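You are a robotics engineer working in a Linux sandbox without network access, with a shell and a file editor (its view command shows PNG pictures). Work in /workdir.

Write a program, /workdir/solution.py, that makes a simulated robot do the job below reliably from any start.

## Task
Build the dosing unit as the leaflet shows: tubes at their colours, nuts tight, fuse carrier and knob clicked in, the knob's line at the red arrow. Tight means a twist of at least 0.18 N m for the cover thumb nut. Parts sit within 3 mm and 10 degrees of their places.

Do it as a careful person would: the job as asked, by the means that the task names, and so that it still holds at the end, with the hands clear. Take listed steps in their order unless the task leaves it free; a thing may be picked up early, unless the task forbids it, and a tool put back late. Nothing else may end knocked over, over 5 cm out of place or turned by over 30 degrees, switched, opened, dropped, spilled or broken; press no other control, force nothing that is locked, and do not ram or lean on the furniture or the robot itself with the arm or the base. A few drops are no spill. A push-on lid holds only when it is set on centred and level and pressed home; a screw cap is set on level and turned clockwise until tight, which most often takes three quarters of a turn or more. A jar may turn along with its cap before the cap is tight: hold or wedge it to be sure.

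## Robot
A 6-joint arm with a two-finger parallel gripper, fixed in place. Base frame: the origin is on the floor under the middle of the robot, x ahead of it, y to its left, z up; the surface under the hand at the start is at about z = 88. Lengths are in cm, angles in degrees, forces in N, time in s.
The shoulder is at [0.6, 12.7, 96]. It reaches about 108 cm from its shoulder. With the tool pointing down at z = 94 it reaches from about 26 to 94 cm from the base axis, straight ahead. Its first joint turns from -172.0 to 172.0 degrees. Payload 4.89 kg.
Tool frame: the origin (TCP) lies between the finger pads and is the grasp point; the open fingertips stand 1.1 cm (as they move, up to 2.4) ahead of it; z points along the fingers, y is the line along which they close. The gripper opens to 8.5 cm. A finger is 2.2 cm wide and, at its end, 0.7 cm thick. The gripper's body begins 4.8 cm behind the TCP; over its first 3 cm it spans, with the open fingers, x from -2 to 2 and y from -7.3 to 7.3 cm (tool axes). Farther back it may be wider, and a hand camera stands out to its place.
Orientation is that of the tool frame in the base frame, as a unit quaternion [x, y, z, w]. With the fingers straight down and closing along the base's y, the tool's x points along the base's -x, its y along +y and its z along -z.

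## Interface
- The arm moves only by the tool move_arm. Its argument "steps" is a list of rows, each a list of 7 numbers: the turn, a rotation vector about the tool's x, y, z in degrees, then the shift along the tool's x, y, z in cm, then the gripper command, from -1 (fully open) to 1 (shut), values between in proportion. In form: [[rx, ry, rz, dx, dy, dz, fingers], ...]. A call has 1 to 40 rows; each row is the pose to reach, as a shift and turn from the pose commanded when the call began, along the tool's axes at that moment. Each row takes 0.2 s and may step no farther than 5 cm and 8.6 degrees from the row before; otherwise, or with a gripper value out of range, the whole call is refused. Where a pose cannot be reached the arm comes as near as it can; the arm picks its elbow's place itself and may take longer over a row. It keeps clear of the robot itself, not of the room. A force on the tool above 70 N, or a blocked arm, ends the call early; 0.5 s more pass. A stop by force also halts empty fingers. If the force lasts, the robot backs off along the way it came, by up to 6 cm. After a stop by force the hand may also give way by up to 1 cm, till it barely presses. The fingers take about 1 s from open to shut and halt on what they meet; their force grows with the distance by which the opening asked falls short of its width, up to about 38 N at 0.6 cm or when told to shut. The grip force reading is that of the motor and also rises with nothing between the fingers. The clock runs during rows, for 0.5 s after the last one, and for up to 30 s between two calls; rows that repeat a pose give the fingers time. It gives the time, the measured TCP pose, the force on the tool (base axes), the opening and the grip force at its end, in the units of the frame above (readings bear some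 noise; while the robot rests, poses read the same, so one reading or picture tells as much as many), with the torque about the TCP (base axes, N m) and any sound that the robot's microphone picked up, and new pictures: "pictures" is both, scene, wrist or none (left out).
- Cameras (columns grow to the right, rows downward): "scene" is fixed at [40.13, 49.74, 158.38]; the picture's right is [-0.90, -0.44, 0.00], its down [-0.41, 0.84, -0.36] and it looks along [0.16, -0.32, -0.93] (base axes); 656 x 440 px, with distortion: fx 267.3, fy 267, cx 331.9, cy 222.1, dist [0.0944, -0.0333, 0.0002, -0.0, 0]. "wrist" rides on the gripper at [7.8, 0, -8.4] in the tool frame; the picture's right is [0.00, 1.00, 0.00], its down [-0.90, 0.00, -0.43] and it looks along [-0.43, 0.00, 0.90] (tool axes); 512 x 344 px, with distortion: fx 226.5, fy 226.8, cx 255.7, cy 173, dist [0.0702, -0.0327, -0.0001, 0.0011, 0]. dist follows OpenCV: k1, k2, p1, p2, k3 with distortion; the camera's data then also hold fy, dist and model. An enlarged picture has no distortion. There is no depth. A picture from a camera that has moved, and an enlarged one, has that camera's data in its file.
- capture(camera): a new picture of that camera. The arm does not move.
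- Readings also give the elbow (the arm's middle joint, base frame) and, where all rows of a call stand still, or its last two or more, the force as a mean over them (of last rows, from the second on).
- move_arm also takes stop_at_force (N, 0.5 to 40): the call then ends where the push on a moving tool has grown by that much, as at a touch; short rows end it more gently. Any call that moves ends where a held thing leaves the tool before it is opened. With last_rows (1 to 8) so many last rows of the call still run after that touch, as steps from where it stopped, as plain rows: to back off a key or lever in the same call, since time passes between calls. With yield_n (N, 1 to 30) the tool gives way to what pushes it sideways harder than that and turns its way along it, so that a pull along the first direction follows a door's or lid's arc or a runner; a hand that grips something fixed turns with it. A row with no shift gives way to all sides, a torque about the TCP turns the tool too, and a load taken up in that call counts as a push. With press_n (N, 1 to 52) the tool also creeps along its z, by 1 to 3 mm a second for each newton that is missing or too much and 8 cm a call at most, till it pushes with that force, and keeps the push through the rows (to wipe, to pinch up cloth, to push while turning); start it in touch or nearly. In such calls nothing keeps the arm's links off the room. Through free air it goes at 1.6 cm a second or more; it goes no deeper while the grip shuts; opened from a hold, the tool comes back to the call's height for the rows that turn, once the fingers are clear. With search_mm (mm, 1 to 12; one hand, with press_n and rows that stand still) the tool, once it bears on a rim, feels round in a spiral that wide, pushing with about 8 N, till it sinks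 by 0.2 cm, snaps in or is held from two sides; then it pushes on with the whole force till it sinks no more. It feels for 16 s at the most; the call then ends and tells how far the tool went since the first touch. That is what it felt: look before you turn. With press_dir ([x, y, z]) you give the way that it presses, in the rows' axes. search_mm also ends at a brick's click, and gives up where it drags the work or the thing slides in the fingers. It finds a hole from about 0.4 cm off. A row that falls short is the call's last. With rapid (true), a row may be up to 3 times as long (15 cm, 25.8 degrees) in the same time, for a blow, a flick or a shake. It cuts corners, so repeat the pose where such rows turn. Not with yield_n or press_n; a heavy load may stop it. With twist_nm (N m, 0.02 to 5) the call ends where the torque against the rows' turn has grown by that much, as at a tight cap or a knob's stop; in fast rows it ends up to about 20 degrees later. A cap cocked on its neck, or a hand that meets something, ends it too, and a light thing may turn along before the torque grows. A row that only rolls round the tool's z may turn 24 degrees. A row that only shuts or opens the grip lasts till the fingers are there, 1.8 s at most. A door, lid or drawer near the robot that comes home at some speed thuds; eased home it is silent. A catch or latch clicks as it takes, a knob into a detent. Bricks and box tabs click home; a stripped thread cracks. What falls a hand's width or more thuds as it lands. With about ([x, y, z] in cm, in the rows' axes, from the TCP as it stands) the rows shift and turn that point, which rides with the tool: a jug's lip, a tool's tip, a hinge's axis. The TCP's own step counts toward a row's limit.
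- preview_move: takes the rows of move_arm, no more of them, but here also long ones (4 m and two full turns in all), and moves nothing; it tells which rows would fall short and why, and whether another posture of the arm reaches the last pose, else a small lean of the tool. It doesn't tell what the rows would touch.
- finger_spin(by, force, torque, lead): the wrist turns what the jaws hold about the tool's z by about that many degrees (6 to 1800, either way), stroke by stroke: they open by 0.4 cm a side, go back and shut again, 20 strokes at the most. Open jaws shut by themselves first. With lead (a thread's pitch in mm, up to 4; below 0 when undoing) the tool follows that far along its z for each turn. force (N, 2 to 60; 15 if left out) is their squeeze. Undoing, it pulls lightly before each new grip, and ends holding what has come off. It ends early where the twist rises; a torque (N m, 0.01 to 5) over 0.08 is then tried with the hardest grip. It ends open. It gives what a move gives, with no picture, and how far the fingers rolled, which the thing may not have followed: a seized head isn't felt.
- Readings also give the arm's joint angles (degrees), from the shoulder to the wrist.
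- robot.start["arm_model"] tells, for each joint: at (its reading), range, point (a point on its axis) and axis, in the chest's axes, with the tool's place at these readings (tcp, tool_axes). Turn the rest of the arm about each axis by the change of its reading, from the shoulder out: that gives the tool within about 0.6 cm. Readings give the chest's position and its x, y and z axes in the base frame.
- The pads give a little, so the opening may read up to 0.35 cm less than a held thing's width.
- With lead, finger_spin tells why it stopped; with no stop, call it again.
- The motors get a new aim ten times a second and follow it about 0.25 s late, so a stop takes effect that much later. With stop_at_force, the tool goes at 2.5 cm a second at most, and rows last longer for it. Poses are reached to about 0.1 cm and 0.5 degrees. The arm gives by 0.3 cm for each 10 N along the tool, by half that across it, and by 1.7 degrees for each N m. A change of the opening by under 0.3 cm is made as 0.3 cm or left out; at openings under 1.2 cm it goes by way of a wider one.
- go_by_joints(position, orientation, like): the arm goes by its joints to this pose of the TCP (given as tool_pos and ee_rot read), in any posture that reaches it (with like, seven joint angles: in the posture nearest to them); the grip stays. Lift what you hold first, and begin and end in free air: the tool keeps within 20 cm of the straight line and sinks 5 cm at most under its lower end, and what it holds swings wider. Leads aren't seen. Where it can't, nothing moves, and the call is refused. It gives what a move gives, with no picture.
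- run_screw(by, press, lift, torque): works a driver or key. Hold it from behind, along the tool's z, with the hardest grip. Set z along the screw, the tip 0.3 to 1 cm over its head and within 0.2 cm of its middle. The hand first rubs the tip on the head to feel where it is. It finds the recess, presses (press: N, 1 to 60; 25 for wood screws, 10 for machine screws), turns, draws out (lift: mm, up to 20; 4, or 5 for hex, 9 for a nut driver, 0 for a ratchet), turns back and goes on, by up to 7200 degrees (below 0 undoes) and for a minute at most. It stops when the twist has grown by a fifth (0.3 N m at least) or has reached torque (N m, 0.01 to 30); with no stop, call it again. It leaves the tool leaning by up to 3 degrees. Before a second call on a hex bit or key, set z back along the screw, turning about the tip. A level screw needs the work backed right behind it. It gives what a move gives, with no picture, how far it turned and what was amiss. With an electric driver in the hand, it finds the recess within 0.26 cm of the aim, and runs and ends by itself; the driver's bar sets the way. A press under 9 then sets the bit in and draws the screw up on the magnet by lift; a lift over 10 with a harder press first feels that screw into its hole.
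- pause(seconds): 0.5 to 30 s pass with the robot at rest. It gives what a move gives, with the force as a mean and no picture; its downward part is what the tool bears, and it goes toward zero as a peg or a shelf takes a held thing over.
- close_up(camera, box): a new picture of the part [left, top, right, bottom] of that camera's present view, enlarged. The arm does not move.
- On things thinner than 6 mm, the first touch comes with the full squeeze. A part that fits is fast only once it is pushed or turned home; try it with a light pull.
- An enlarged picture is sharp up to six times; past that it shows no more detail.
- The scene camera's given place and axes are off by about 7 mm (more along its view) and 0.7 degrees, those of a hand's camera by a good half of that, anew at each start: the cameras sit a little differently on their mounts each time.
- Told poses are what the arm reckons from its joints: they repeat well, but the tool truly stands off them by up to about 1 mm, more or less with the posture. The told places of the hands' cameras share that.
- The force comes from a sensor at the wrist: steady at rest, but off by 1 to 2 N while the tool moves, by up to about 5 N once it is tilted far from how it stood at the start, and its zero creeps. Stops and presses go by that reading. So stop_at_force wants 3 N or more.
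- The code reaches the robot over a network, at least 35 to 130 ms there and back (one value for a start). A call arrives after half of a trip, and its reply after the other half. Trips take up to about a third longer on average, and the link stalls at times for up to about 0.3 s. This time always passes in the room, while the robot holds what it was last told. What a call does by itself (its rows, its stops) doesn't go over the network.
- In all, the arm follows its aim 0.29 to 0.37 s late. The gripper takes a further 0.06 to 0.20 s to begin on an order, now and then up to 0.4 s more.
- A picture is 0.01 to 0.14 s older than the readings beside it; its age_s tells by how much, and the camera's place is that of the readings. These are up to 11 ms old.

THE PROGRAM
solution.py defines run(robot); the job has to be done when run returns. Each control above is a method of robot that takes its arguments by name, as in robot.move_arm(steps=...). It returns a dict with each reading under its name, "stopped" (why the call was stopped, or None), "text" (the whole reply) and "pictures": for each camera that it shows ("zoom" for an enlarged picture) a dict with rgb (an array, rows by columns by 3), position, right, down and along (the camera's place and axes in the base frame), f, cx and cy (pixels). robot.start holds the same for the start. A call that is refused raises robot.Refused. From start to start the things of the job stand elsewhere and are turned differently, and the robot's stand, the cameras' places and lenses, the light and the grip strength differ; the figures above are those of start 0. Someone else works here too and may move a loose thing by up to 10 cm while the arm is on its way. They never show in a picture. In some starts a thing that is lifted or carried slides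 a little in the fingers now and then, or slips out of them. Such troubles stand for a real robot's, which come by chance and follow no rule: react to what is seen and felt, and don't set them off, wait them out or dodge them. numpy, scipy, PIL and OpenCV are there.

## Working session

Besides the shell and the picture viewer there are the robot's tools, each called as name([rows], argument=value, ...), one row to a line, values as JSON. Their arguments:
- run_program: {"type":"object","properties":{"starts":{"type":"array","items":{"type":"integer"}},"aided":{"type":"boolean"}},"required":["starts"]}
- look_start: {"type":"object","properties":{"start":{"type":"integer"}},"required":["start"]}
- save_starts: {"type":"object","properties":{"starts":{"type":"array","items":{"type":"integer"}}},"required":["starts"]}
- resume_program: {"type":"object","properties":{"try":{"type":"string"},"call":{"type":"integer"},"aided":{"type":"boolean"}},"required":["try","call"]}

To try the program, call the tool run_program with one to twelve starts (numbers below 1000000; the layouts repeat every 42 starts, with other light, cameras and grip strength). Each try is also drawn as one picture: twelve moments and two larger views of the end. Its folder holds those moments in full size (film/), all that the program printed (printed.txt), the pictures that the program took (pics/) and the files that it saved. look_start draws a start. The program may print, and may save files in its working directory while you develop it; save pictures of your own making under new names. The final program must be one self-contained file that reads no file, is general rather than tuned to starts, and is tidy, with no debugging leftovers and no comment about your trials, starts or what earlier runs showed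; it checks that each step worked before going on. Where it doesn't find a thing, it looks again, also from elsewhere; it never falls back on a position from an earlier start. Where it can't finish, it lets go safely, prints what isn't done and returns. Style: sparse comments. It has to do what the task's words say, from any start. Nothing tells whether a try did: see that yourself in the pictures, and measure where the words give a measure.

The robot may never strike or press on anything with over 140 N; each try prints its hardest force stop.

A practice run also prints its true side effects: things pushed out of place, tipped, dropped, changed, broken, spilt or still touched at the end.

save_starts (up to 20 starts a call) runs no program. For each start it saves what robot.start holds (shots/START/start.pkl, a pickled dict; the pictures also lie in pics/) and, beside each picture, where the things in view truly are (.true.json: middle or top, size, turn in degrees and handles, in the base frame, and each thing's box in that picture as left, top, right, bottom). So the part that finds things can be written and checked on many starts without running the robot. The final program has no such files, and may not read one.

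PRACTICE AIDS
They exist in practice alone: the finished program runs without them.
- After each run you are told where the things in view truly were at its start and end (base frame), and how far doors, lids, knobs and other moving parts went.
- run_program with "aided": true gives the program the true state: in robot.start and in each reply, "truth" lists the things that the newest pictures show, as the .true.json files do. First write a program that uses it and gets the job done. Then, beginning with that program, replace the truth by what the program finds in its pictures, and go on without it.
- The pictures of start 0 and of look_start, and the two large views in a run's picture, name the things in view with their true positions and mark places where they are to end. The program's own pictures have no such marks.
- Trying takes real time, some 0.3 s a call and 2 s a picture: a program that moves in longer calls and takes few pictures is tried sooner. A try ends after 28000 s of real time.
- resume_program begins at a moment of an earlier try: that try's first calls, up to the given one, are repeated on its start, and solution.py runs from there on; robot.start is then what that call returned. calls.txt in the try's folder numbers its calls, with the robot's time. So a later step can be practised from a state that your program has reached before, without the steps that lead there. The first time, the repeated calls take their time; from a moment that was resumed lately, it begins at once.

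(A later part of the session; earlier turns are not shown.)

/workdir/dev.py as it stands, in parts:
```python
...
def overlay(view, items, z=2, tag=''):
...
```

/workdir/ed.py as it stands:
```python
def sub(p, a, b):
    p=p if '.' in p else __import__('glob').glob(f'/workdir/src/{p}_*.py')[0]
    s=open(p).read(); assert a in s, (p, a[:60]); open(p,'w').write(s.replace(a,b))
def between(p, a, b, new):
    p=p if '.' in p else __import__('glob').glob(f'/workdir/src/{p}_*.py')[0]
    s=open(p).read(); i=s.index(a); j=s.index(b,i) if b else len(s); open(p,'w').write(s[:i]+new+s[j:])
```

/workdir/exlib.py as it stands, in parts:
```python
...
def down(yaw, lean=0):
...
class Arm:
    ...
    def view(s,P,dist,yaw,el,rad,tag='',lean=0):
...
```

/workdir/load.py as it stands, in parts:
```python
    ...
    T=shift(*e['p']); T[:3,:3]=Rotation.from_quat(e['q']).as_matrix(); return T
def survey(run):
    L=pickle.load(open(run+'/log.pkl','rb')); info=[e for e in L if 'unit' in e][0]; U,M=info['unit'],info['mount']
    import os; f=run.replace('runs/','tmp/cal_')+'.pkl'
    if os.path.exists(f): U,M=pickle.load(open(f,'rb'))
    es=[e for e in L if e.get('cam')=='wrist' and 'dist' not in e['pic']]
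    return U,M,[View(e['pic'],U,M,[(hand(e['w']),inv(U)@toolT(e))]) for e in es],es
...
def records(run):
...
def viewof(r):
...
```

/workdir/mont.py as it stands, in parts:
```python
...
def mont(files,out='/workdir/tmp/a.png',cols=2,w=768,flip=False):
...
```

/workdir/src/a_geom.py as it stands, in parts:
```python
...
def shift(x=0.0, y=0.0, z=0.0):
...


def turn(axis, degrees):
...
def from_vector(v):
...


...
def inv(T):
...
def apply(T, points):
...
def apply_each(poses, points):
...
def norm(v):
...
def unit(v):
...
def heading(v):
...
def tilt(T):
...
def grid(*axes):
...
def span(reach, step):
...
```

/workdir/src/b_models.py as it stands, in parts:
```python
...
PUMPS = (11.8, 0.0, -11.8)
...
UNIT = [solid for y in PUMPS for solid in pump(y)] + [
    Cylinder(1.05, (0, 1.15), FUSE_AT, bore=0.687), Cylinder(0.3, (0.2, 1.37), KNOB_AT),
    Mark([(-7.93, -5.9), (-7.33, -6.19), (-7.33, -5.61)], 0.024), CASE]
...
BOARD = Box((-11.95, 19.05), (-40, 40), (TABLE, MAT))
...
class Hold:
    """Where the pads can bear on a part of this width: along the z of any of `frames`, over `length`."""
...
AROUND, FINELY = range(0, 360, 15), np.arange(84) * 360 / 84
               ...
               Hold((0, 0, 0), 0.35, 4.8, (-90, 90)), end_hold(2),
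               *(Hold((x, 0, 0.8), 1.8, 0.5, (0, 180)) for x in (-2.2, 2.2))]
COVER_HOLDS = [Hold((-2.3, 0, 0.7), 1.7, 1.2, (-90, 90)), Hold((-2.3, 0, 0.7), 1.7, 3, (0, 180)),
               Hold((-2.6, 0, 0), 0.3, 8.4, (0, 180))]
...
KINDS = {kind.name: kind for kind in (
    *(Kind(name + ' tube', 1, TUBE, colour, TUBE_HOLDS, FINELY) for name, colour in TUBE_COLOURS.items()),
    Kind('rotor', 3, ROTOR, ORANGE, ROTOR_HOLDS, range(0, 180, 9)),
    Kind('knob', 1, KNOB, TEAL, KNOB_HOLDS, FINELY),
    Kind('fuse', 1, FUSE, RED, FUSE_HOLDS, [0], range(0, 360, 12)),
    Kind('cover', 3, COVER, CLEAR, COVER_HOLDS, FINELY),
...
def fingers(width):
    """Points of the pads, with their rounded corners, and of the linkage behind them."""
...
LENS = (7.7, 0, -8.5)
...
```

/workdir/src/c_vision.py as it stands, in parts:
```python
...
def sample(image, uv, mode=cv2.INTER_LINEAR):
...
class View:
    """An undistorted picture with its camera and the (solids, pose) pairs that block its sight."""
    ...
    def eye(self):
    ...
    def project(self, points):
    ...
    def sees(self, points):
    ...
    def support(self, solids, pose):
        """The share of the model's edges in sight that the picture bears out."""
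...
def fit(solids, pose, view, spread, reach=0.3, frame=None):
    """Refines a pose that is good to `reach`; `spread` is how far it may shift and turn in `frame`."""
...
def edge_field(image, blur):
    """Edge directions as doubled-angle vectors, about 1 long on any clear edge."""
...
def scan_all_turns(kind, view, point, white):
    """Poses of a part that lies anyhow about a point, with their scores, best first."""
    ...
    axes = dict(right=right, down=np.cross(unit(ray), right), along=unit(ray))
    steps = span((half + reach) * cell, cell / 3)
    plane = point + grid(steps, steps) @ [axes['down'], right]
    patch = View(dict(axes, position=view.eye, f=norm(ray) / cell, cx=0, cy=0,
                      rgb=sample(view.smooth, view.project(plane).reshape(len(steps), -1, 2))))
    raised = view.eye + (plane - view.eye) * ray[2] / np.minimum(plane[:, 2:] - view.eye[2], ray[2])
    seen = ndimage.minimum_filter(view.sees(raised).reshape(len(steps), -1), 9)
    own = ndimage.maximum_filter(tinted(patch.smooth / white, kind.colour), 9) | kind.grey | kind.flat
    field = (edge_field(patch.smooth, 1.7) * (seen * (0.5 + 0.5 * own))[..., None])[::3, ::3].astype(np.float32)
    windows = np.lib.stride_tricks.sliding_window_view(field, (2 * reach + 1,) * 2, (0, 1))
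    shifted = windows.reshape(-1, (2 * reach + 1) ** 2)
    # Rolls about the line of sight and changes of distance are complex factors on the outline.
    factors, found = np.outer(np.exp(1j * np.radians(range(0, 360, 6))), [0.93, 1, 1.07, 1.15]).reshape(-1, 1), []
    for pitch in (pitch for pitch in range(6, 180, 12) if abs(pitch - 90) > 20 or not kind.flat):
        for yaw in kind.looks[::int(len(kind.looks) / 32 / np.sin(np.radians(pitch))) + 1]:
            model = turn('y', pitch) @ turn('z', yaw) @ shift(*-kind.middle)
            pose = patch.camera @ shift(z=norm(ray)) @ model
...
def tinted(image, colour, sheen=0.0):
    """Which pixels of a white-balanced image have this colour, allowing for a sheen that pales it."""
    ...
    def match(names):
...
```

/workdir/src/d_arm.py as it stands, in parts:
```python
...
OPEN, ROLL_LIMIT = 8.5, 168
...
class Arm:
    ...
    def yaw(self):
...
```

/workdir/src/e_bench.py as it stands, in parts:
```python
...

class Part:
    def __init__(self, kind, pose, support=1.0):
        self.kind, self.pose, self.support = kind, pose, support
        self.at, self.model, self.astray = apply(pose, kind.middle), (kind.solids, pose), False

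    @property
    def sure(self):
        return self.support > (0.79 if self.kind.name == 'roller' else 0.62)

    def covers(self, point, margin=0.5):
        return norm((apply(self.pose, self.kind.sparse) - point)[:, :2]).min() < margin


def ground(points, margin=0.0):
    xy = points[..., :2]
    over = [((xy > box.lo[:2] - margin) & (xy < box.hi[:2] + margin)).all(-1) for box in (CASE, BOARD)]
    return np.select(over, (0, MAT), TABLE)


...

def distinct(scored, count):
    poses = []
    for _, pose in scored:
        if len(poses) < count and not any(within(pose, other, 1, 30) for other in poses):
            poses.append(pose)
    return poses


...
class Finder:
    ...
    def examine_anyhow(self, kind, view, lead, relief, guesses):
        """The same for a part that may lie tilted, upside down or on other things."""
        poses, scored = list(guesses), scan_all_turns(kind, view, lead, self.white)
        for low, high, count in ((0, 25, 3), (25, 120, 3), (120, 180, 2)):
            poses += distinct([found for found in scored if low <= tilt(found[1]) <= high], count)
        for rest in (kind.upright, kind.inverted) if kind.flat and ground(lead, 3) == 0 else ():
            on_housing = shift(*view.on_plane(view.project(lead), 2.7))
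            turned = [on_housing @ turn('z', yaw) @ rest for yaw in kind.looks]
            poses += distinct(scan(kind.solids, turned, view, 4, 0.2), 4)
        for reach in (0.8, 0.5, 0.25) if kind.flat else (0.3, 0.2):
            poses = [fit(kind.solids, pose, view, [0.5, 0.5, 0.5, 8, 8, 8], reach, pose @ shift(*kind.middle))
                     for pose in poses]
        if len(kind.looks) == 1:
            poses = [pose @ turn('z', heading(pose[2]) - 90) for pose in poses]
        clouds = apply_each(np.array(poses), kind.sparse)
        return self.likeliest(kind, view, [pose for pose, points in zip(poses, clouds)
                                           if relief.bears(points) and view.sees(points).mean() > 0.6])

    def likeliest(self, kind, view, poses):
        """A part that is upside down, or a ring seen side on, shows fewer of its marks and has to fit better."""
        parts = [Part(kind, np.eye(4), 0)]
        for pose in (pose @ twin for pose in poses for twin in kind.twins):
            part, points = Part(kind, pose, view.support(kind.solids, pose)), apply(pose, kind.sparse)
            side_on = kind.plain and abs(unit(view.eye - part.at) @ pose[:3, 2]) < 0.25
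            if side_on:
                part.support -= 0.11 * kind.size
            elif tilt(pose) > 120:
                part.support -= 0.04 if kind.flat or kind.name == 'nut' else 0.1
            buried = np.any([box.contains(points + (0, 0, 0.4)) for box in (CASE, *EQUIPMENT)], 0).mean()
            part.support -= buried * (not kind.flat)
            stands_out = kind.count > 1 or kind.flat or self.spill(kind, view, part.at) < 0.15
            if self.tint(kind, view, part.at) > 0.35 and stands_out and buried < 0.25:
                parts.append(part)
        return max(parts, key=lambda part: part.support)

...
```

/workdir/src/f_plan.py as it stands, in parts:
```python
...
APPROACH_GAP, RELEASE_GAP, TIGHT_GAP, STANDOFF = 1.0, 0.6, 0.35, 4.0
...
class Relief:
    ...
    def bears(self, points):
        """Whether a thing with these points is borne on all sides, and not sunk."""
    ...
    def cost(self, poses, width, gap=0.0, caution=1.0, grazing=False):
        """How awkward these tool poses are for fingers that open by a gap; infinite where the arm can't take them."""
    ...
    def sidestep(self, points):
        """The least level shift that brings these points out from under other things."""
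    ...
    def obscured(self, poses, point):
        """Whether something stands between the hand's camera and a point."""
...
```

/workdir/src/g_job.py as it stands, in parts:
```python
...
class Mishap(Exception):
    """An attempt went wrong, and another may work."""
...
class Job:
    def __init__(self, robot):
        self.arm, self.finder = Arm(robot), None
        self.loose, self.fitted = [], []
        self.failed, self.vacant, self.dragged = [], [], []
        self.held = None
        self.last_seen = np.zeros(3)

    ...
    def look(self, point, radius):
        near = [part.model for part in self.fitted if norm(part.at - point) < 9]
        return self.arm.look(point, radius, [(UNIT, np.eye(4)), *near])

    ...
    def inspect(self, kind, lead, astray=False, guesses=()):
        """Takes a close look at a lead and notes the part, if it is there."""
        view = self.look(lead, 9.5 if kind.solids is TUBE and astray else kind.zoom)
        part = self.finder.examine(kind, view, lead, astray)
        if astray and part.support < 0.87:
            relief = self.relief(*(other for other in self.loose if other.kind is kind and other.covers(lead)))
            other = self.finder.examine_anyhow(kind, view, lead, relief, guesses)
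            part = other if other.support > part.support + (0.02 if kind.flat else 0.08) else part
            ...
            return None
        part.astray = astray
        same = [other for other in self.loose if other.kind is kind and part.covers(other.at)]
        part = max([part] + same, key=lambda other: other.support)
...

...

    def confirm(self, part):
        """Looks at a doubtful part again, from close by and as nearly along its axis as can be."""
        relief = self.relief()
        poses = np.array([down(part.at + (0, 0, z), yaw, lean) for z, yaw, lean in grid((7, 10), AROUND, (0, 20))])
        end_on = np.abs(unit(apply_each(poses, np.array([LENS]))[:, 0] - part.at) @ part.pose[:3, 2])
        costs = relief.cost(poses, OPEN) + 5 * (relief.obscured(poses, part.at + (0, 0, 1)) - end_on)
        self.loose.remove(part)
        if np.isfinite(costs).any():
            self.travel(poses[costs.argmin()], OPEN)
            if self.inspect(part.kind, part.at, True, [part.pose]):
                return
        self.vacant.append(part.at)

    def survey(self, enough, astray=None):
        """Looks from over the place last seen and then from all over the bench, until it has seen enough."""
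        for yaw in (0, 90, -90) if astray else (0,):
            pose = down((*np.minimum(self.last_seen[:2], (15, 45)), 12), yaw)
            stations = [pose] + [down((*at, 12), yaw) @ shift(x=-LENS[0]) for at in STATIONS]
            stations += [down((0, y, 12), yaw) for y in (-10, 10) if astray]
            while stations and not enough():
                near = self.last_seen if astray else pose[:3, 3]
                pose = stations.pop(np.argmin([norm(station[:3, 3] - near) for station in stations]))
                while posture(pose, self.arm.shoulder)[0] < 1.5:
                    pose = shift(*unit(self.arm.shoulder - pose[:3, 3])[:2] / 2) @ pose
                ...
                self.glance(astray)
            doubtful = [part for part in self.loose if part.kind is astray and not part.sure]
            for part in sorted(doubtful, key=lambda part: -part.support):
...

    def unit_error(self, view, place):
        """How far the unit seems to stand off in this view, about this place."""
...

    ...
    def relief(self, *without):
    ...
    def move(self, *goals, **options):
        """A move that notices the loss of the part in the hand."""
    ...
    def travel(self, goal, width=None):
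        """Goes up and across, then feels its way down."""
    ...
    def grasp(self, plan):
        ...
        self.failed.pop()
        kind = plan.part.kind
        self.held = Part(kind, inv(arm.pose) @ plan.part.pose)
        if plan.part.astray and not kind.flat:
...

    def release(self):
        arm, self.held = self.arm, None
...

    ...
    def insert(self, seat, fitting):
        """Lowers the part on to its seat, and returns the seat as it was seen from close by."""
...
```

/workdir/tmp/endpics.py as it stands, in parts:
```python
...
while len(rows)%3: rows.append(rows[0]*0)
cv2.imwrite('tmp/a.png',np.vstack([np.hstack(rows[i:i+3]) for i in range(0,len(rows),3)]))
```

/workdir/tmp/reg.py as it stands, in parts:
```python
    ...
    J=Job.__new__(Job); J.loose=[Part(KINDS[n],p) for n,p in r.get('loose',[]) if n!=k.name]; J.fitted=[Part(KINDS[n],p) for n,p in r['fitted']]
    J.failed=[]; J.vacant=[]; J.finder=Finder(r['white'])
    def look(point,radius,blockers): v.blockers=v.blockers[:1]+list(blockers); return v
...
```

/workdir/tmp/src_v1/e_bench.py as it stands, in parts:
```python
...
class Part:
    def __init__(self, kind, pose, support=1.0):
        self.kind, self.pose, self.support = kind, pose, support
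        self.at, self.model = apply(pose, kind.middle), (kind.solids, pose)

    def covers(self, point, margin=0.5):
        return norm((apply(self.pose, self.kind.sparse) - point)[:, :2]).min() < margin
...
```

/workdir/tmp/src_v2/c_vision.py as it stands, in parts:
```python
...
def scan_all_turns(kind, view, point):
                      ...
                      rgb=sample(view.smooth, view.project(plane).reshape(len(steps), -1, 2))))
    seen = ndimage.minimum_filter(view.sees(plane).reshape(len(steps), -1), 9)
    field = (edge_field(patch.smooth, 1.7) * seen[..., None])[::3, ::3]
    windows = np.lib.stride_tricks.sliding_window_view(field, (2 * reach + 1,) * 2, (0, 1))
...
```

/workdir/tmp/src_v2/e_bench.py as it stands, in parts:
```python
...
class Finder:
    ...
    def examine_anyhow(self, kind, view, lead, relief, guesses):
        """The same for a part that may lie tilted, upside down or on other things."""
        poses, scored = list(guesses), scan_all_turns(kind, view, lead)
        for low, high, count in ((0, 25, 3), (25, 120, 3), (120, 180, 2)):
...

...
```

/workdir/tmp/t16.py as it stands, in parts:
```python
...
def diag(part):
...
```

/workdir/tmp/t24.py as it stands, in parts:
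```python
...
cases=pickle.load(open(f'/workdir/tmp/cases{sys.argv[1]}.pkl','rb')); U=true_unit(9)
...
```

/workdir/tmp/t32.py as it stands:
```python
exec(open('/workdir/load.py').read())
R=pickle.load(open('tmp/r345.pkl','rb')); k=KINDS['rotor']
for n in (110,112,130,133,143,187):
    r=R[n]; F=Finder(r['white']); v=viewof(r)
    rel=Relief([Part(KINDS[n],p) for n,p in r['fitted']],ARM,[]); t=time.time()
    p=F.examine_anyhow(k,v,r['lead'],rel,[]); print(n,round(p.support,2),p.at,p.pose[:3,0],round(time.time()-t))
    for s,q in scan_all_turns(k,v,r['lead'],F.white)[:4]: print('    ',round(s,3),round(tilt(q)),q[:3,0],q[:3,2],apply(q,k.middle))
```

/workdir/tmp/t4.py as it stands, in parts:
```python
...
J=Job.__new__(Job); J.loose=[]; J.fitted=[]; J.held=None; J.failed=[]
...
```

```bash
cd /workdir && export OMP_NUM_THREADS=1 OPENBLAS_NUM_THREADS=1 && cat > tmp/e1.py <<'E'
import sys; sys.path.insert(0,'.')
from ed import *
between('e',"        for reach in (0.8, 0.5, 0.25) if kind.flat else (0.3, 0.2):","    def likeliest",'''        part = self.fit_freely(kind, view, relief, poses)
        for _ in range(3 if part.support and not kind.grey and not kind.flat else 0):
            before, middle = part, shift(*kind.middle)
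            nudged = [part.pose @ middle @ from_vector(nudge) @ inv(middle) for nudge in NUDGES]
            part = max(before, self.fit_freely(kind, view, relief, nudged), key=lambda part: part.support)
            if part.support < before.support + 0.02:
                break
        return part

    def fit_freely(self, kind, view, relief, poses):
        for reach in (0.8, 0.5, 0.25) if kind.flat else (0.3, 0.2):
            poses = [fit(kind.solids, pose, view, [0.5, 0.5, 0.5, 8, 8, 8], reach, pose @ shift(*kind.middle))
                     for pose in poses]
        if len(kind.looks) == 1:
            poses = [pose @ turn('z', heading(pose[2]) - 90) for pose in poses]
        clouds = apply_each(np.array(poses), kind.sparse)
        return self.likeliest(kind, view, [pose for pose, points in zip(poses, clouds)
                                           if relief.bears(points) and view.sees(points).mean() > 0.6])

''')
sub('e',"class Part:","""NUDGES = [s * nudge for nudge in np.diag([0.25, 0.25, 0.25, 14, 14, 14]) for s in (-1, 1)]


class Part:""")
E
python3 tmp/e1.py; sed -i '/scan_all_turns/d' tmp/t32.py; sed -i 's/(110,112,130,133,143,187)/(110,112,119,130,133,143,153,163,187,200)/' tmp/t32.py; timeout 500 python3 tmp/t32.py; python3 -c "
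import pickle; print(len(pickle.load(open('/workdir/tmp/reg_old.pkl','rb'))))"; cat tmp/reg_old.out
```

```text
110 0.79 [ 0.65 -9.96  0.95] [ 0.8  -0.14 -0.58] 8
112 0.47 [  1.69 -10.55   2.27] [-0.2  -0.29 -0.94] 7
119 0.82 [  0.63 -10.04   0.88] [ 0.96 -0.26  0.04] 7
130 0.81 [ 0.56 -9.93  0.8 ] [-0.97  0.22 -0.13] 6
133 0.25 [ 0.42 -9.5   3.13] [-0.74  0.63 -0.23] 7
143 0.41 [  0.27 -10.38   0.38] [ 0.95 -0.14  0.27] 5
153 0 [0.   0.   1.35] [1. 0. 0.] 4
163 0.39 [  0.23 -10.45   0.18] [-0.95  0.14 -0.27] 5
187 0.47 [  0.48 -10.4    0.44] [-0.84 -0.03 -0.55] 8
200 0.45 [  0.19 -10.28   0.48] [-0.93  0.1  -0.35] 6
32
```

```bash
cd /workdir && export OMP_NUM_THREADS=1 OPENBLAS_NUM_THREADS=1 && cat > tmp/t33.py <<'E'
exec(open('/workdir/load.py').read())
R=pickle.load(open('tmp/r345.pkl','rb')); kind=KINDS['rotor']; rows=[]
for n in (130,133):
    r=R[n]; view=viewof(r); point=r['lead']; white=r['white']
    cell, half, reach = max(kind.radius / 20, 0.12), 32, 12
    ray = point - view.eye
    right = unit(np.cross(view.camera[:3, 1], ray))
    axes = dict(right=right, down=np.cross(unit(ray), right), along=unit(ray))
    steps = span((half + reach) * cell, cell / 3)
    plane = point + grid(steps, steps) @ [axes['down'], right]
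    patch = View(dict(axes, position=view.eye, f=norm(ray) / cell, cx=0, cy=0,
                      rgb=sample(view.smooth, view.project(plane).reshape(len(steps), -1, 2))))
    raised = view.eye + (plane - view.eye) * ray[2] / np.minimum(plane[:, 2:] - view.eye[2], ray[2])
    seen = ndimage.minimum_filter(view.sees(raised).reshape(len(steps), -1), 9)
    own = ndimage.maximum_filter(tinted(patch.smooth / white, kind.colour), 9)
    f=norm(edge_field(patch.smooth,1.7))
    g=lambda a: np.repeat(np.uint8(a*255)[...,None],3,2)
    rows.append(np.hstack([np.uint8(np.clip(patch.rgb*1.8,0,255))[:,:,::-1],g(seen),g(own),g(f),g(f*seen*(.5+.5*own))]))
cv2.imwrite('tmp/a.png',np.vstack(rows))
E
python3 tmp/t33.py
```

```text
(no output)
```

View /workdir/tmp/a.png

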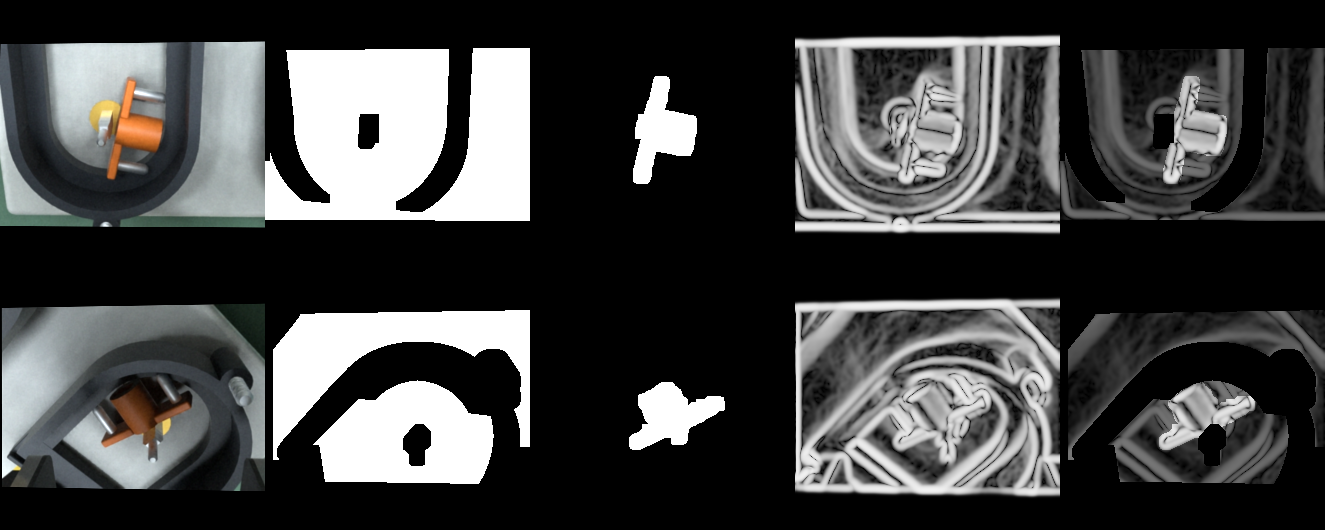

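```bash
cd /workdir && export OMP_NUM_THREADS=1 OPENBLAS_NUM_THREADS=1 && cat > tmp/t34.py <<'E'
exec(open('/workdir/load.py').read())
R=pickle.load(open('tmp/r345.pkl','rb')); k=KINDS['rotor']
for n in (112,133,153):
    r=R[n]; v=viewof(r); sc=scan_all_turns(k,v,r['lead'],r['white'])
    near=[(i,round(s,2),round(tilt(q)),apply(q,k.middle)[2].round(1)) for i,(s,q) in enumerate(sc) if abs(q[:3,0]@[.97,-.22,.1])>.97 and q[:3,2]@[.22,.97,0]>.97]
    print(n,near[:6])
    for sched in ((.3,.2),(.5,.3,.2),(.3,.3,.3,.2)):
        out=[]
        for i,(s,g) in enumerate(sc[:24]):
            for reach in sched: g=fit(k.solids,g,v,[.5,.5,.5,8,8,8],reach,g@shift(*k.middle))
            out.append(int(100*v.support(k.solids,g)))
        print('  ',sched,*out)
E
timeout 550 python3 tmp/t34.py
```

```text
112 [(12, np.float32(0.32), 86, np.float64(1.0)), (13, np.float32(0.32), 99, np.float64(-0.1)), (14, np.float32(0.32), 97, np.float64(-0.1)), (21, np.float32(0.3), 97, np.float64(-0.1)), (32, np.float32(0.29), 84, np.float64(1.0)), (33, np.float32(0.29), 99, np.float64(-0.0))]
   (0.3, 0.2) 57 67 49 54 37 37 26 48 37 51 47 28 74 50 45 27 33 28 38 25 49 57 37 40
   (0.5, 0.3, 0.2) 66 68 50 51 50 57 28 89 41 53 40 22 74 47 46 25 40 31 37 40 52 47 37 37
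   (0.3, 0.3, 0.3, 0.2) 58 52 48 50 46 45 30 79 46 48 45 25 74 47 47 30 47 29 44 41 61 47 37 39
133 [(15, np.float32(0.29), 99, np.float64(-0.2)), (19, np.float32(0.29), 97, np.float64(-0.3)), (29, np.float32(0.27), 99, np.float64(-0.2)), (30, np.float32(0.27), 97, np.float64(-0.2)), (48, np.float32(0.25), 86, np.float64(0.8)), (60, np.float32(0.24), 84, np.float64(1.7))]
   (0.3, 0.2) 52 56 48 75 39 70 21 52 68 29 35 47 45 81 48 48 47 28 52 47 53 32 22 78
   (0.5, 0.3, 0.2) 70 63 48 72 44 72 22 54 81 34 38 53 46 50 45 49 47 35 65 48 53 34 42 77
   (0.3, 0.3, 0.3, 0.2) 80 65 48 70 49 69 21 52 49 33 37 54 46 77 49 55 52 42 62 48 69 33 41 76
153 [(9, np.float32(0.31), 98, np.float64(-0.3)), (18, np.float32(0.29), 99, np.float64(-0.3)), (20, np.float32(0.29), 99, np.float64(-0.2)), (21, np.float32(0.29), 98, np.float64(-0.2)), (46, np.float32(0.26), 86, np.float64(0.8)), (53, np.float32(0.25), 85, np.float64(1.7))]
   (0.3, 0.2) 50 56 74 51 74 51 62 41 75 50 43 32 38 53 37 45 57 27 78 35 49 55 38 15
   (0.5, 0.3, 0.2) 44 66 73 50 71 59 81 46 56 52 43 34 46 51 43 42 62 32 79 56 79 55 46 35
   (0.3, 0.3, 0.3, 0.2) 47 68 73 50 53 70 51 39 67 48 43 33 48 51 38 52 67 26 79 64 79 54 42 43
```

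```bash
cd /workdir && export OMP_NUM_THREADS=1 OPENBLAS_NUM_THREADS=1 && cat > tmp/t34.py <<'E'
exec(open('/workdir/load.py').read())
R=pickle.load(open('tmp/r345.pkl','rb')); k=KINDS['rotor']
def lifted(pose,eye):
    points = apply(pose, k.sparse)
    sunk = max((ground(points, -0.6) - points[:, 2]).max(), 0)
    ray = eye - points.mean(0)
    return shift(*ray * sunk / ray[2]) @ pose
def true(q): return abs(q[:3,0]@[.97,-.22,.1])>.98 and q[:3,2]@[.22,.97,0]>.98 and norm(apply(q,k.middle)-(.55,-10,.88))<.25
for n in (112,133,153):
    r=R[n]; v=viewof(r); sc=scan_all_turns(k,v,r['lead'],r['white'])
    for sched in ((.3,.2),(.5,.3,.2),(.8,.5,.3,.2)):
        out=[]
        for i,(s,g) in enumerate(sc[:20]):
            g=lifted(g,v.eye)
            for reach in sched: g=fit(k.solids,g,v,[.5,.5,.5,8,8,8],reach,g@shift(*k.middle))
            out.append(str(int(100*v.support(k.solids,g)))+'*'*bool(true(g)))
        print(n,sched,*out)
E
timeout 550 python3 tmp/t34.py
```

```text
112 (0.3, 0.2) 44 38 31 38 34 31 33 35 43 31 36 24 74* 44 38 36 44 28 44 35
112 (0.5, 0.3, 0.2) 45 40 47 39 35 39 28 39 43 33 36 27 74* 46 47 32 38 33 44 30
112 (0.8, 0.5, 0.3, 0.2) 39 42 44 43 41 35 27 47 43 41 40 29 74* 74* 74* 34 37 35 44 32
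133 (0.3, 0.2) 46 35 40 36 44 42 22 35 48 23 47 48 48 33 36 74* 40 48 43 55*
133 (0.5, 0.3, 0.2) 39 43 45 63 49 42 27 35 48 26 48 38 51 37 42 75* 39 43 45 75*
133 (0.8, 0.5, 0.3, 0.2) 48 40 58 72 43 44 49 42 82 31 42 38 67* 50 46 75* 35 41 44 75*
153 (0.3, 0.2) 49 41 41 36 39 32 45 38 46 55* 56 32 48 37 36 35 36 48 79* 29
153 (0.5, 0.3, 0.2) 47 41 40 45 47 40 40 40 60 78* 54* 28 52 38 34 36 47 48 79* 62*
153 (0.8, 0.5, 0.3, 0.2) 43 41 42 79 77 35 39 44 72 79* 79* 28 43 37 38 34 44 42 79* 79*
```

```bash
cd /workdir && export OMP_NUM_THREADS=1 OPENBLAS_NUM_THREADS=1 && cp tmp/src_bak_ctx3/e_bench.py src/e_bench.py && cat > tmp/e1.py <<'E'
import sys; sys.path.insert(0,'.')
from ed import *
sub('e',"scan_all_turns(kind, view, lead)","scan_all_turns(kind, view, lead, self.white)")
sub('e',"""            stands_out = kind""","""            part.support -= 0 if kind.flat else buried
            stands_out = kind""")
sub('e',"""        for rest in (kind.upright, kind.inverted) if kind.flat""","""        poses += [raised(kind, pose, view.eye) for _, pose in scored[:24] if kind.name == 'rotor']
        for rest in (kind.upright, kind.inverted) if kind.flat""")
sub('e',"def distinct(",'''def raised(kind, pose, eye):
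    """This pose drawn towards the eye until it is no longer sunk in the ground."""
    points = apply(pose, kind.sparse)
    ray = eye - points.mean(0)
    return shift(*ray / ray[2] * max(*ground(points, -0.6) - points[:, 2], 0)) @ pose


def distinct(''')
sub('c','raised','lifted')
E
python3 tmp/e1.py; python3 - <<'E'
import pickle
R=pickle.load(open('/workdir/tmp/r345.pkl','rb'))
for n in (130,133,143,153,187,200): pickle.dump(R[n],open(f'/workdir/tmp/reg/028_345_{n:04d}_rotor.pkl','wb'))
E
rm -rf tmp/srcA tmp/srcB; cp -r src tmp/srcB; cp -r src tmp/srcA; sed -i 's/(0.5 + 0.5 \* own)/(1 + 0 * own)/' tmp/srcA/c_vision.py
timeout 570 python3 tmp/reg.py tmp/srcA reg_A '*rotor'; python3 -c "
import pickle; print(len(pickle.load(open('/workdir/tmp/reg_old.pkl','rb'))),len(pickle.load(open('/workdir/tmp/reg_A.pkl','rb'))))"
```

```text
166 64
```

```bash
cd /workdir && export OMP_NUM_THREADS=1 OPENBLAS_NUM_THREADS=1 && timeout 570 python3 tmp/reg.py tmp/srcB reg_B '*rotor'; cat > tmp/cmp.py <<'E'
exec(open('/workdir/load.py').read())
D=[pickle.load(open(f'/workdir/tmp/reg_{n}.pkl','rb')) for n in sys.argv[1:]]
same=0; T=np.zeros(len(D))
for key in sorted(set.intersection(*map(set,D))):
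    k=KINDS[{'tube':'blue tube'}.get(key.split('_')[-1],key.split('_')[-1])]; rs=[d[key] for d in D]; T+=[r[2] for r in rs]
    if np.ptp([r[0] for r in rs])<.03 and (rs[0][1] is None or all(norm(apply(r[1],k.middle)-apply(rs[0][1],k.middle))<.3 and abs(tilt(r[1])-tilt(rs[0][1]))<10 for r in rs)): same+=1; continue
    print(key,' | '.join(f'{r[0]:.2f} {apply(r[1],k.middle).round(1)} t{tilt(r[1]):.0f} s{abs(r[1][2,0]):.1f}' if r[0] else '-' for r in rs))
print('same',same,'time',T)
E
python3 tmp/cmp.py A B
```

```text
023_173_0109_rotor 0.70 [14.  2. -4.] t93 s0.0 | 0.73 [13.5  1.7 -3.1] t93 s0.6
026_260_0086_rotor 0.61 [6.5 8.5 0. ] t88 s0.9 | 0.62 [ 6.6  8.1 -0.2] t89 s0.4
026_260_0089_rotor - | 0.62 [ 6.6  7.9 -0.3] t93 s1.0
026_260_0092_rotor 0.73 [ 8.9  7.6 -4. ] t83 s0.0 | 0.81 [ 8.9  7.7 -4.1] t84 s0.1
026_260_0167_rotor 0.77 [-20.7  12.   -5.3] t90 s0.0 | 0.69 [-20.5  12.   -5.7] t104 s0.3
026_260_0170_rotor 0.81 [-20.8  12.   -5.3] t89 s0.0 | 0.75 [-20.8  12.   -5.2] t90 s0.0
same 58 time [427.13 439.94]
```

```bash
cd /workdir && export OMP_NUM_THREADS=1 OPENBLAS_NUM_THREADS=1 && cp tmp/src_bak_ctx3/c_vision.py src/c_vision.py && cat > tmp/e1.py <<'E'
import sys; sys.path.insert(0,'.')
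from ed import *
sub('e',"scan_all_turns(kind, view, lead, self.white)","scan_all_turns(kind, view, lead)")
sub('c',"""    seen = ndimage.minimum_filter(view.sees(plane).reshape(len(steps), -1), 9)
""","""    no_lower = view.eye + (plane - view.eye) * ray[2] / np.minimum(plane[:, 2:] - view.eye[2], ray[2])
    seen = ndimage.minimum_filter(view.sees(no_lower).reshape(len(steps), -1), 9)
""")
sub('g',"[(UNIT, np.eye(4)), *near])","[(UNIT, np.eye(4)), ([BOARD], shift(z=-0.15)), *near])")
sub('e',"view.sees(points).mean() > 0.6","view.sees(points).mean() > 0.5")
between('g',"        kind = plan.part.kind\n        self.held","    def release","""        part = plan.part
        self.held = Part(part.kind, inv(arm.pose) @ part.pose)
        covers = [other for other in self.fitted if other.kind.name == 'cover' and other.at[2] > part.at[2]]
        if part.astray and not part.kind.flat and any(cover.covers(part.at, part.kind.radius + 1) for cover in covers):
            load = np.vstack([apply(part.pose, part.kind.sparse), apply(pose, fingers(plan.width))])
            self.move(shift(*self.relief().sidestep(load) + (0, 0, 0.2)) @ pose, stop_at_force=6)
        if not self.move(shift(z=STANDOFF) @ arm.pose, step=1.5):
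            raise Mishap('it did not come up')

""")
E
python3 tmp/e1.py; python3 - <<'E'
exec(open('/workdir/load.py').read())
for r in records('028_start350'):
    if r['n'] in (193,199,334,361,535,786,943,965,976,1133) and r['tag'].startswith('ex_'): pickle.dump(r,open(f'/workdir/tmp/reg/028_350_{r["n"]:04d}g_roller.pkl','wb'))
E
timeout 250 python3 tmp/reg.py src reg_G '*g_roller'; timeout 250 python3 tmp/reg.py tmp/src_bak_ctx3 reg_G0 '*g_roller'; python3 tmp/cmp.py G0 G
```

```text
028_350_0199g_roller 0.60 [20.7 22.9 -6.1] t116 s0.0 | -
028_350_0535g_roller 0.61 [20.4 22.9 -5.1] t90 s0.0 | 0.67 [20.4 22.9 -5.1] t90 s0.0
028_350_0943g_roller 0.65 [19.7 17.9 -5.1] t90 s0.0 | 0.69 [19.7 17.9 -5.1] t90 s0.0
028_350_0965g_roller 0.68 [20.7 22.8 -4.9] t54 s0.0 | 0.64 [20.  22.8 -5.2] t129 s0.0
028_350_0976g_roller 0.64 [19.7 17.9 -5.1] t90 s0.0 | 0.71 [19.7 17.9 -5.1] t90 s0.0
028_350_1133g_roller 0.67 [20.5 17.9 -5.1] t90 s0.0 | 0.73 [20.5 17.9 -5.1] t90 s0.0
same 4 time [10.35 10.42]
```

```bash
cd /workdir && export OMP_NUM_THREADS=1 OPENBLAS_NUM_THREADS=1 && cat > tmp/showreg.py <<'E'
exec(open('/workdir/load.py').read())
import fnmatch
D=pickle.load(open(f'/workdir/tmp/reg_{sys.argv[1]}.pkl','rb')); fs=[]
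for key in D:
    if not any(fnmatch.fnmatch(key,p) for p in sys.argv[2:]): continue
    r=pickle.load(open(f'/workdir/tmp/reg/{key}.pkl','rb')); v=viewof(r); v.blockers.append(([BOARD],shift(z=-.15))); s,p,_=D[key]
    fs.append(f'/workdir/tmp/q_{key}.jpg'); cv2.imwrite(fs[-1],overlay(v,[(KINDS[r['kind']].solids,p)] if s else [],tag=f'{s:.2f}'))
import os; os.system('cd /workdir; python3 mont.py 4 440 '+' '.join(fs)+'; rm tmp/q_*.jpg')
E
python3 tmp/showreg.py G '*'
```

```text
(no output)
```

View /workdir/tmp/a.png

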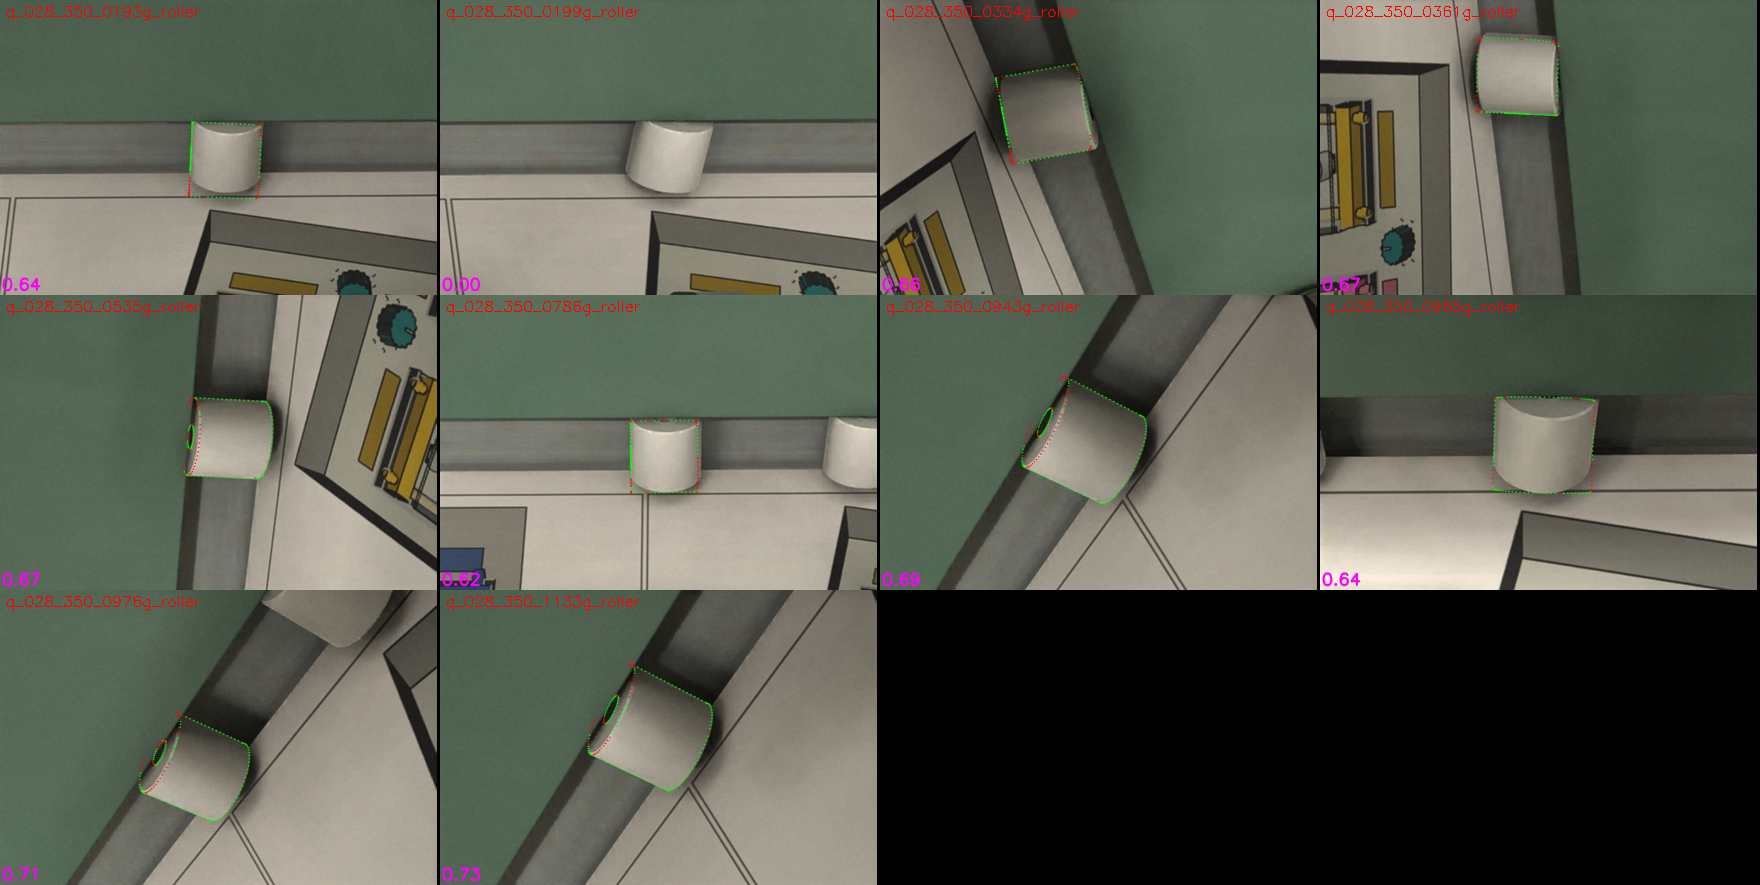

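```bash
cd /workdir && export OMP_NUM_THREADS=1 OPENBLAS_NUM_THREADS=1 && cat > tmp/t35.py <<'E'
exec(open('/workdir/load.py').read())
import re
for run in ('028_start345','028_start350','028_start355','028_start360','028_start340','026_start266','025_start229','025_start240'):
    eye={r['n']:r['camera'][:3,3] for r in records(run) if r['tag'].startswith('ex_')}
    D={}
    for l in open(f'/workdir/runs/{run}/log.txt'):
        m=re.match(r'(examine|anyhow) (\d+) roller .*\[([^\]]*)\] yaw(\S+) tilt(\S+) (\S+)',l)
        if not m: continue
        n=int(m[2]); o=np.array(m[3].split(),float); y,t,s=map(float,m.groups()[3:])
        if t<60: ax=np.array([0,0,1.]) if t<12 else None
        else: ax=np.array([-np.sin(np.radians(t))*np.cos(np.radians(y)),-np.sin(np.radians(t))*np.sin(np.radians(y)),np.cos(np.radians(t))])
        if ax is None: ax=(turn('z',y)@turn('x',t))[:3,2]
        if s>.55 and (n not in D or s>D[n][0]+.08): D[n]=(s,o+.85*ax,ax)
    L=[(n,*v) for n,v in D.items() if n in eye]; out={}
    for a,b in itertools.combinations(L,2):
        if norm(a[2]-b[2])<.3 and abs(a[3]@b[3])>.97 and unit(eye[a[0]]-a[2])@unit(eye[b[0]]-b[2])<.9:
            key=tuple(np.round(a[2]/2).astype(int)); best=max(c[1] for c in L if norm(c[2]-a[2])<.8)
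            if best<=.79: out.setdefault(key,[]).append((a[0],b[0],a[1],b[1],a[2].round(1)))
    print(run,len(L),'doubtful',sum(c[1]<=.79 for c in L))
    for k,v in out.items(): print('   ',len(v),v[0])
    print('    top doubtful',[(c[0],c[1],tuple(c[2].round().astype(int).tolist())) for c in sorted(L,key=lambda c:-c[1]) if max(d[1] for d in L if norm(d[2]-c[2])<1.2)<=.79][:7])
E
timeout 550 python3 tmp/t35.py;  python3 -c "
import pickle; print(len(pickle.load(open('/workdir/tmp/reg_old.pkl','rb'))))"
```

```text
028_start345 171 doubtful 128
    2 (340, 476, 0.61, 0.64, array([ 1.3, 13.3,  1.4]))
    top doubtful [(706, 0.75, (4, 15, 1)), (944, 0.75, (-2, 11, 2)), (383, 0.73, (20, -14, -2)), (994, 0.73, (4, -10, 1)), (515, 0.72, (-5, 2, 2)), (588, 0.72, (-5, -3, 2)), (710, 0.72, (-5, -3, 2))]
028_start350 198 doubtful 178
    2 (359, 535, 0.57, 0.61, array([20. , 22.8, -5.1]))
    top doubtful [(219, 0.74, (-5, 4, 2)), (426, 0.74, (19, -17, -1)), (903, 0.74, (-5, -13, 1)), (1051, 0.74, (-2, 11, 2)), (959, 0.72, (8, -2, -4)), (1047, 0.72, (19, -17, -1)), (858, 0.71, (21, -15, -2))]
028_start355 75 doubtful 42
    top doubtful [(259, 0.77, (1, 10, 2)), (221, 0.76, (-2, 11, 1)), (202, 0.72, (-5, 4, 2)), (234, 0.72, (20, -16, -2)), (436, 0.71, (4, -15, 1)), (179, 0.7, (-5, 9, 1)), (285, 0.7, (5, 1, 1))]
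028_start360 51 doubtful 25
    top doubtful [(283, 0.73, (20, -14, -2)), (284, 0.72, (20, -16, -2)), (141, 0.71, (-4, 14, 2)), (158, 0.69, (-5, -3, 1)), (268, 0.68, (4, 14, 1)), (159, 0.65, (-5, 15, 1)), (296, 0.65, (20, -16, -2))]
028_start340 46 doubtful 15
    top doubtful [(169, 0.68, (-5, 9, 1)), (341, 0.67, (19, -17, -2)), (350, 0.65, (20, -15, 0)), (181, 0.63, (-5, 15, 1)), (340, 0.63, (-5, -4, 2)), (339, 0.62, (-5, -9, 2)), (182, 0.61, (-5, 9, 1))]
026_start266 37 doubtful 21
    1 (311, 313, 0.63, 0.79, array([-20.8,  11.9,  -5.1]))
    top doubtful [(313, 0.79, (-21, 12, -5)), (160, 0.74, (10, -22, -4)), (197, 0.74, (20, -14, -2)), (297, 0.73, (9, 7, -4)), (196, 0.71, (20, -16, -2)), (213, 0.67, (3, -36, -4)), (183, 0.66, (-6, 14, 2))]
025_start229 226 doubtful 186
    32 (125, 140, 0.6, 0.56, array([20.1, 18.8, -5.1]))
    2 (687, 802, 0.56, 0.74, array([20.1, 18.8, -5. ]))
    top doubtful [(433, 0.76, (5, -13, 1)), (807, 0.75, (3, 9, 1)), (802, 0.74, (20, 19, -5)), (588, 0.73, (-5, 3, 2)), (798, 0.73, (-5, -7, 1)), (1024, 0.73, (20, -16, -2)), (610, 0.72, (20, -16, -2))]
025_start240 230 doubtful 202
    top doubtful [(315, 0.76, (20, -14, -2)), (860, 0.75, (-5, 7, 1)), (1002, 0.75, (20, 12, -4)), (1141, 0.75, (-2, 12, 1)), (418, 0.73, (-2, 11, 1)), (823, 0.73, (-2, -11, 2)), (1136, 0.73, (20, -14, -2))]
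385
```

```bash
cd /workdir && export OMP_NUM_THREADS=1 OPENBLAS_NUM_THREADS=1 && cat > tmp/e1.py <<'E'
import sys; sys.path.insert(0,'.')
from ed import *
sub('e',"""        self.at, self.model, self.astray = apply(pose, kind.middle), (kind.solids, pose), False
""","""        self.at, self.model = apply(pose, kind.middle), (kind.solids, pose)
        self.astray, self.seen_along = False, np.zeros(3)
""")
sub('e',"""[:, :2]).min() < margin
""",'''[:, :2]).min() < margin

    def bears_out(self, other):
        """Whether this is the other part in the same pose, seen from another side."""
        mine, its = (apply(part.pose, [(0, 0, 0), (0, 0, self.kind.height)]) for part in (self, other))
        same = other.kind is self.kind and min(norm(mine - ends).max() for ends in (its, its[::-1])) < 0.35
        return same and self.seen_along @ other.seen_along < 0.9
''')
sub('g',"""        self.loose, self.fitted = [], []
""","""        self.loose, self.fitted, self.sighted = [], [], []
""")
sub('g',"""        part.astray = astray
""","""        part.astray, part.seen_along = astray, unit(part.at - view.eye)
        if not part.sure:
            part.support += 0.25 * any(map(part.bears_out, self.sighted))
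        self.sighted.append(part)
""")
between('g',"    def confirm(","    def survey(",'''    def confirm(self, part):
        """Looks at a doubtful part again: from close by, from another side, and as nearly along its axis as can be."""
        relief = self.relief()
        poses = np.array([down(part.at + (0, 0, z), yaw, lean) for z, yaw, lean in grid((7, 10), AROUND, (0, 20))])
        along = unit(part.at - apply_each(poses, np.array([LENS]))[:, 0])
        useless = relief.obscured(poses, part.at + (0, 0, 1)) | (along @ part.seen_along > 0.85)
        costs = relief.cost(poses, OPEN) + 5 * (useless - np.abs(along @ part.pose[:3, 2]))
        self.loose.remove(part)
        if np.isfinite(costs).any():
            self.travel(poses[costs.argmin()], OPEN)
            if self.inspect(part.kind, part.at, True, [part.pose]):
                return
        self.vacant.append(part.at)

    def settle_doubts(self, enough, kind):
        for _ in range(2):
            doubtful = [part for part in self.loose if part.kind is kind and not part.sure]
            for part in sorted(doubtful, key=lambda part: -part.support):
                if part in self.loose and not enough():
                    with contextlib.suppress(Mishap):
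                        self.confirm(part)

''')
between('g',"            doubtful = [part for part in self.loose if part.kind is astray","    def unit_error","            self.settle_doubts(enough, astray)\n\n")
sub('tmp/reg.py',"J.failed=[];","J.failed=[]; J.sighted=[];")
E
python3 tmp/e1.py; cat > tmp/t36.py <<'E'
exec(open('/workdir/load.py').read())
D=pickle.load(open('tmp/reg_A.pkl','rb')); cases=[]
for n in (110,112,130,133,153):
    s,p,_=D[f'028_345_{n:04d}_rotor']; print(n,s,None if p is None else p[:3,0])
    if s: cases.append(('rotor',p,[('rotor',shift(0,y,.06)) for y in PUMPS[:2]]))
pickle.dump(cases,open('tmp/cases345.pkl','wb'))
E
python3 tmp/t36.py; ls tmp/cases*; timeout 400 python3 tmp/t24.py 345 1
```

```text
110 0.8086642599277978 [-0.97  0.26 -0.04]
112 0.743421052631579 [ 0.96 -0.26  0.03]
130 0.8063380281690141 [-0.97  0.22 -0.13]
133 0.752442996742671 [-0.97  0.23 -0.11]
153 0.7913907284768212 [ 0.97 -0.22  0.12]
tmp/cases.pkl
tmp/cases0.pkl
tmp/cases345.pkl
01 rotor 2 [  0.6 -10.    0.9] T86 NONE 40s
03 rotor 2 [  0.5 -10.    0.8] T94 NONE 38s
```

```bash
cd /workdir && export OMP_NUM_THREADS=1 OPENBLAS_NUM_THREADS=1 && cat > tmp/e1.py <<'E'
import sys; sys.path.insert(0,'.')
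from ed import *
sub('b',"""               *(Hold((x, 0, 0.8), 1.8, 0.5, (0, 180)) for x in (-2.2, 2.2))]
""","""               *(Hold((x, 0, 0.8), 1.8, 0.5, (0, 180)) for x in (-2.2, 2.2)),
               *(Hold((x, 0, 0.2), 0.6, 0.35, (0, 180), frame=shift(z=0.175) @ turn('x', side))
                 for x, side in grid((-2.05, 2.05), (-90, 90)))]
""")
E
python3 tmp/e1.py; timeout 400 python3 tmp/t24.py 345 1;  timeout 400 python3 tmp/t24.py 345 0; python3 -c "
import pickle; print(len(pickle.load(open('/workdir/tmp/reg_old.pkl','rb'))))"
```

```text
01 rotor 2 [  0.6 -10.    0.9] T86 w0.35 c32.1 y-15t4 tip[-2.  -0.3  0.2] 5s
03 rotor 2 [  0.5 -10.    0.8] T94 w0.35 c33.3 y-14t7 tip[2.  0.3 0.2] 4s
00 rotor 2 [  0.7 -10.    0.9] T84 w0.35 c32.7 y-15t7 tip[2.  0.3 0.2] 5s
02 rotor 2 [ 0.6 -9.9  0.8] T89 w0.35 c32.9 y-13t8 tip[2.  0.3 0.2] 4s
04 rotor 2 [  0.5 -10.    0.8] T93 w0.35 c33.2 y-13t8 tip[-2.  -0.3  0.2] 4s
430
```

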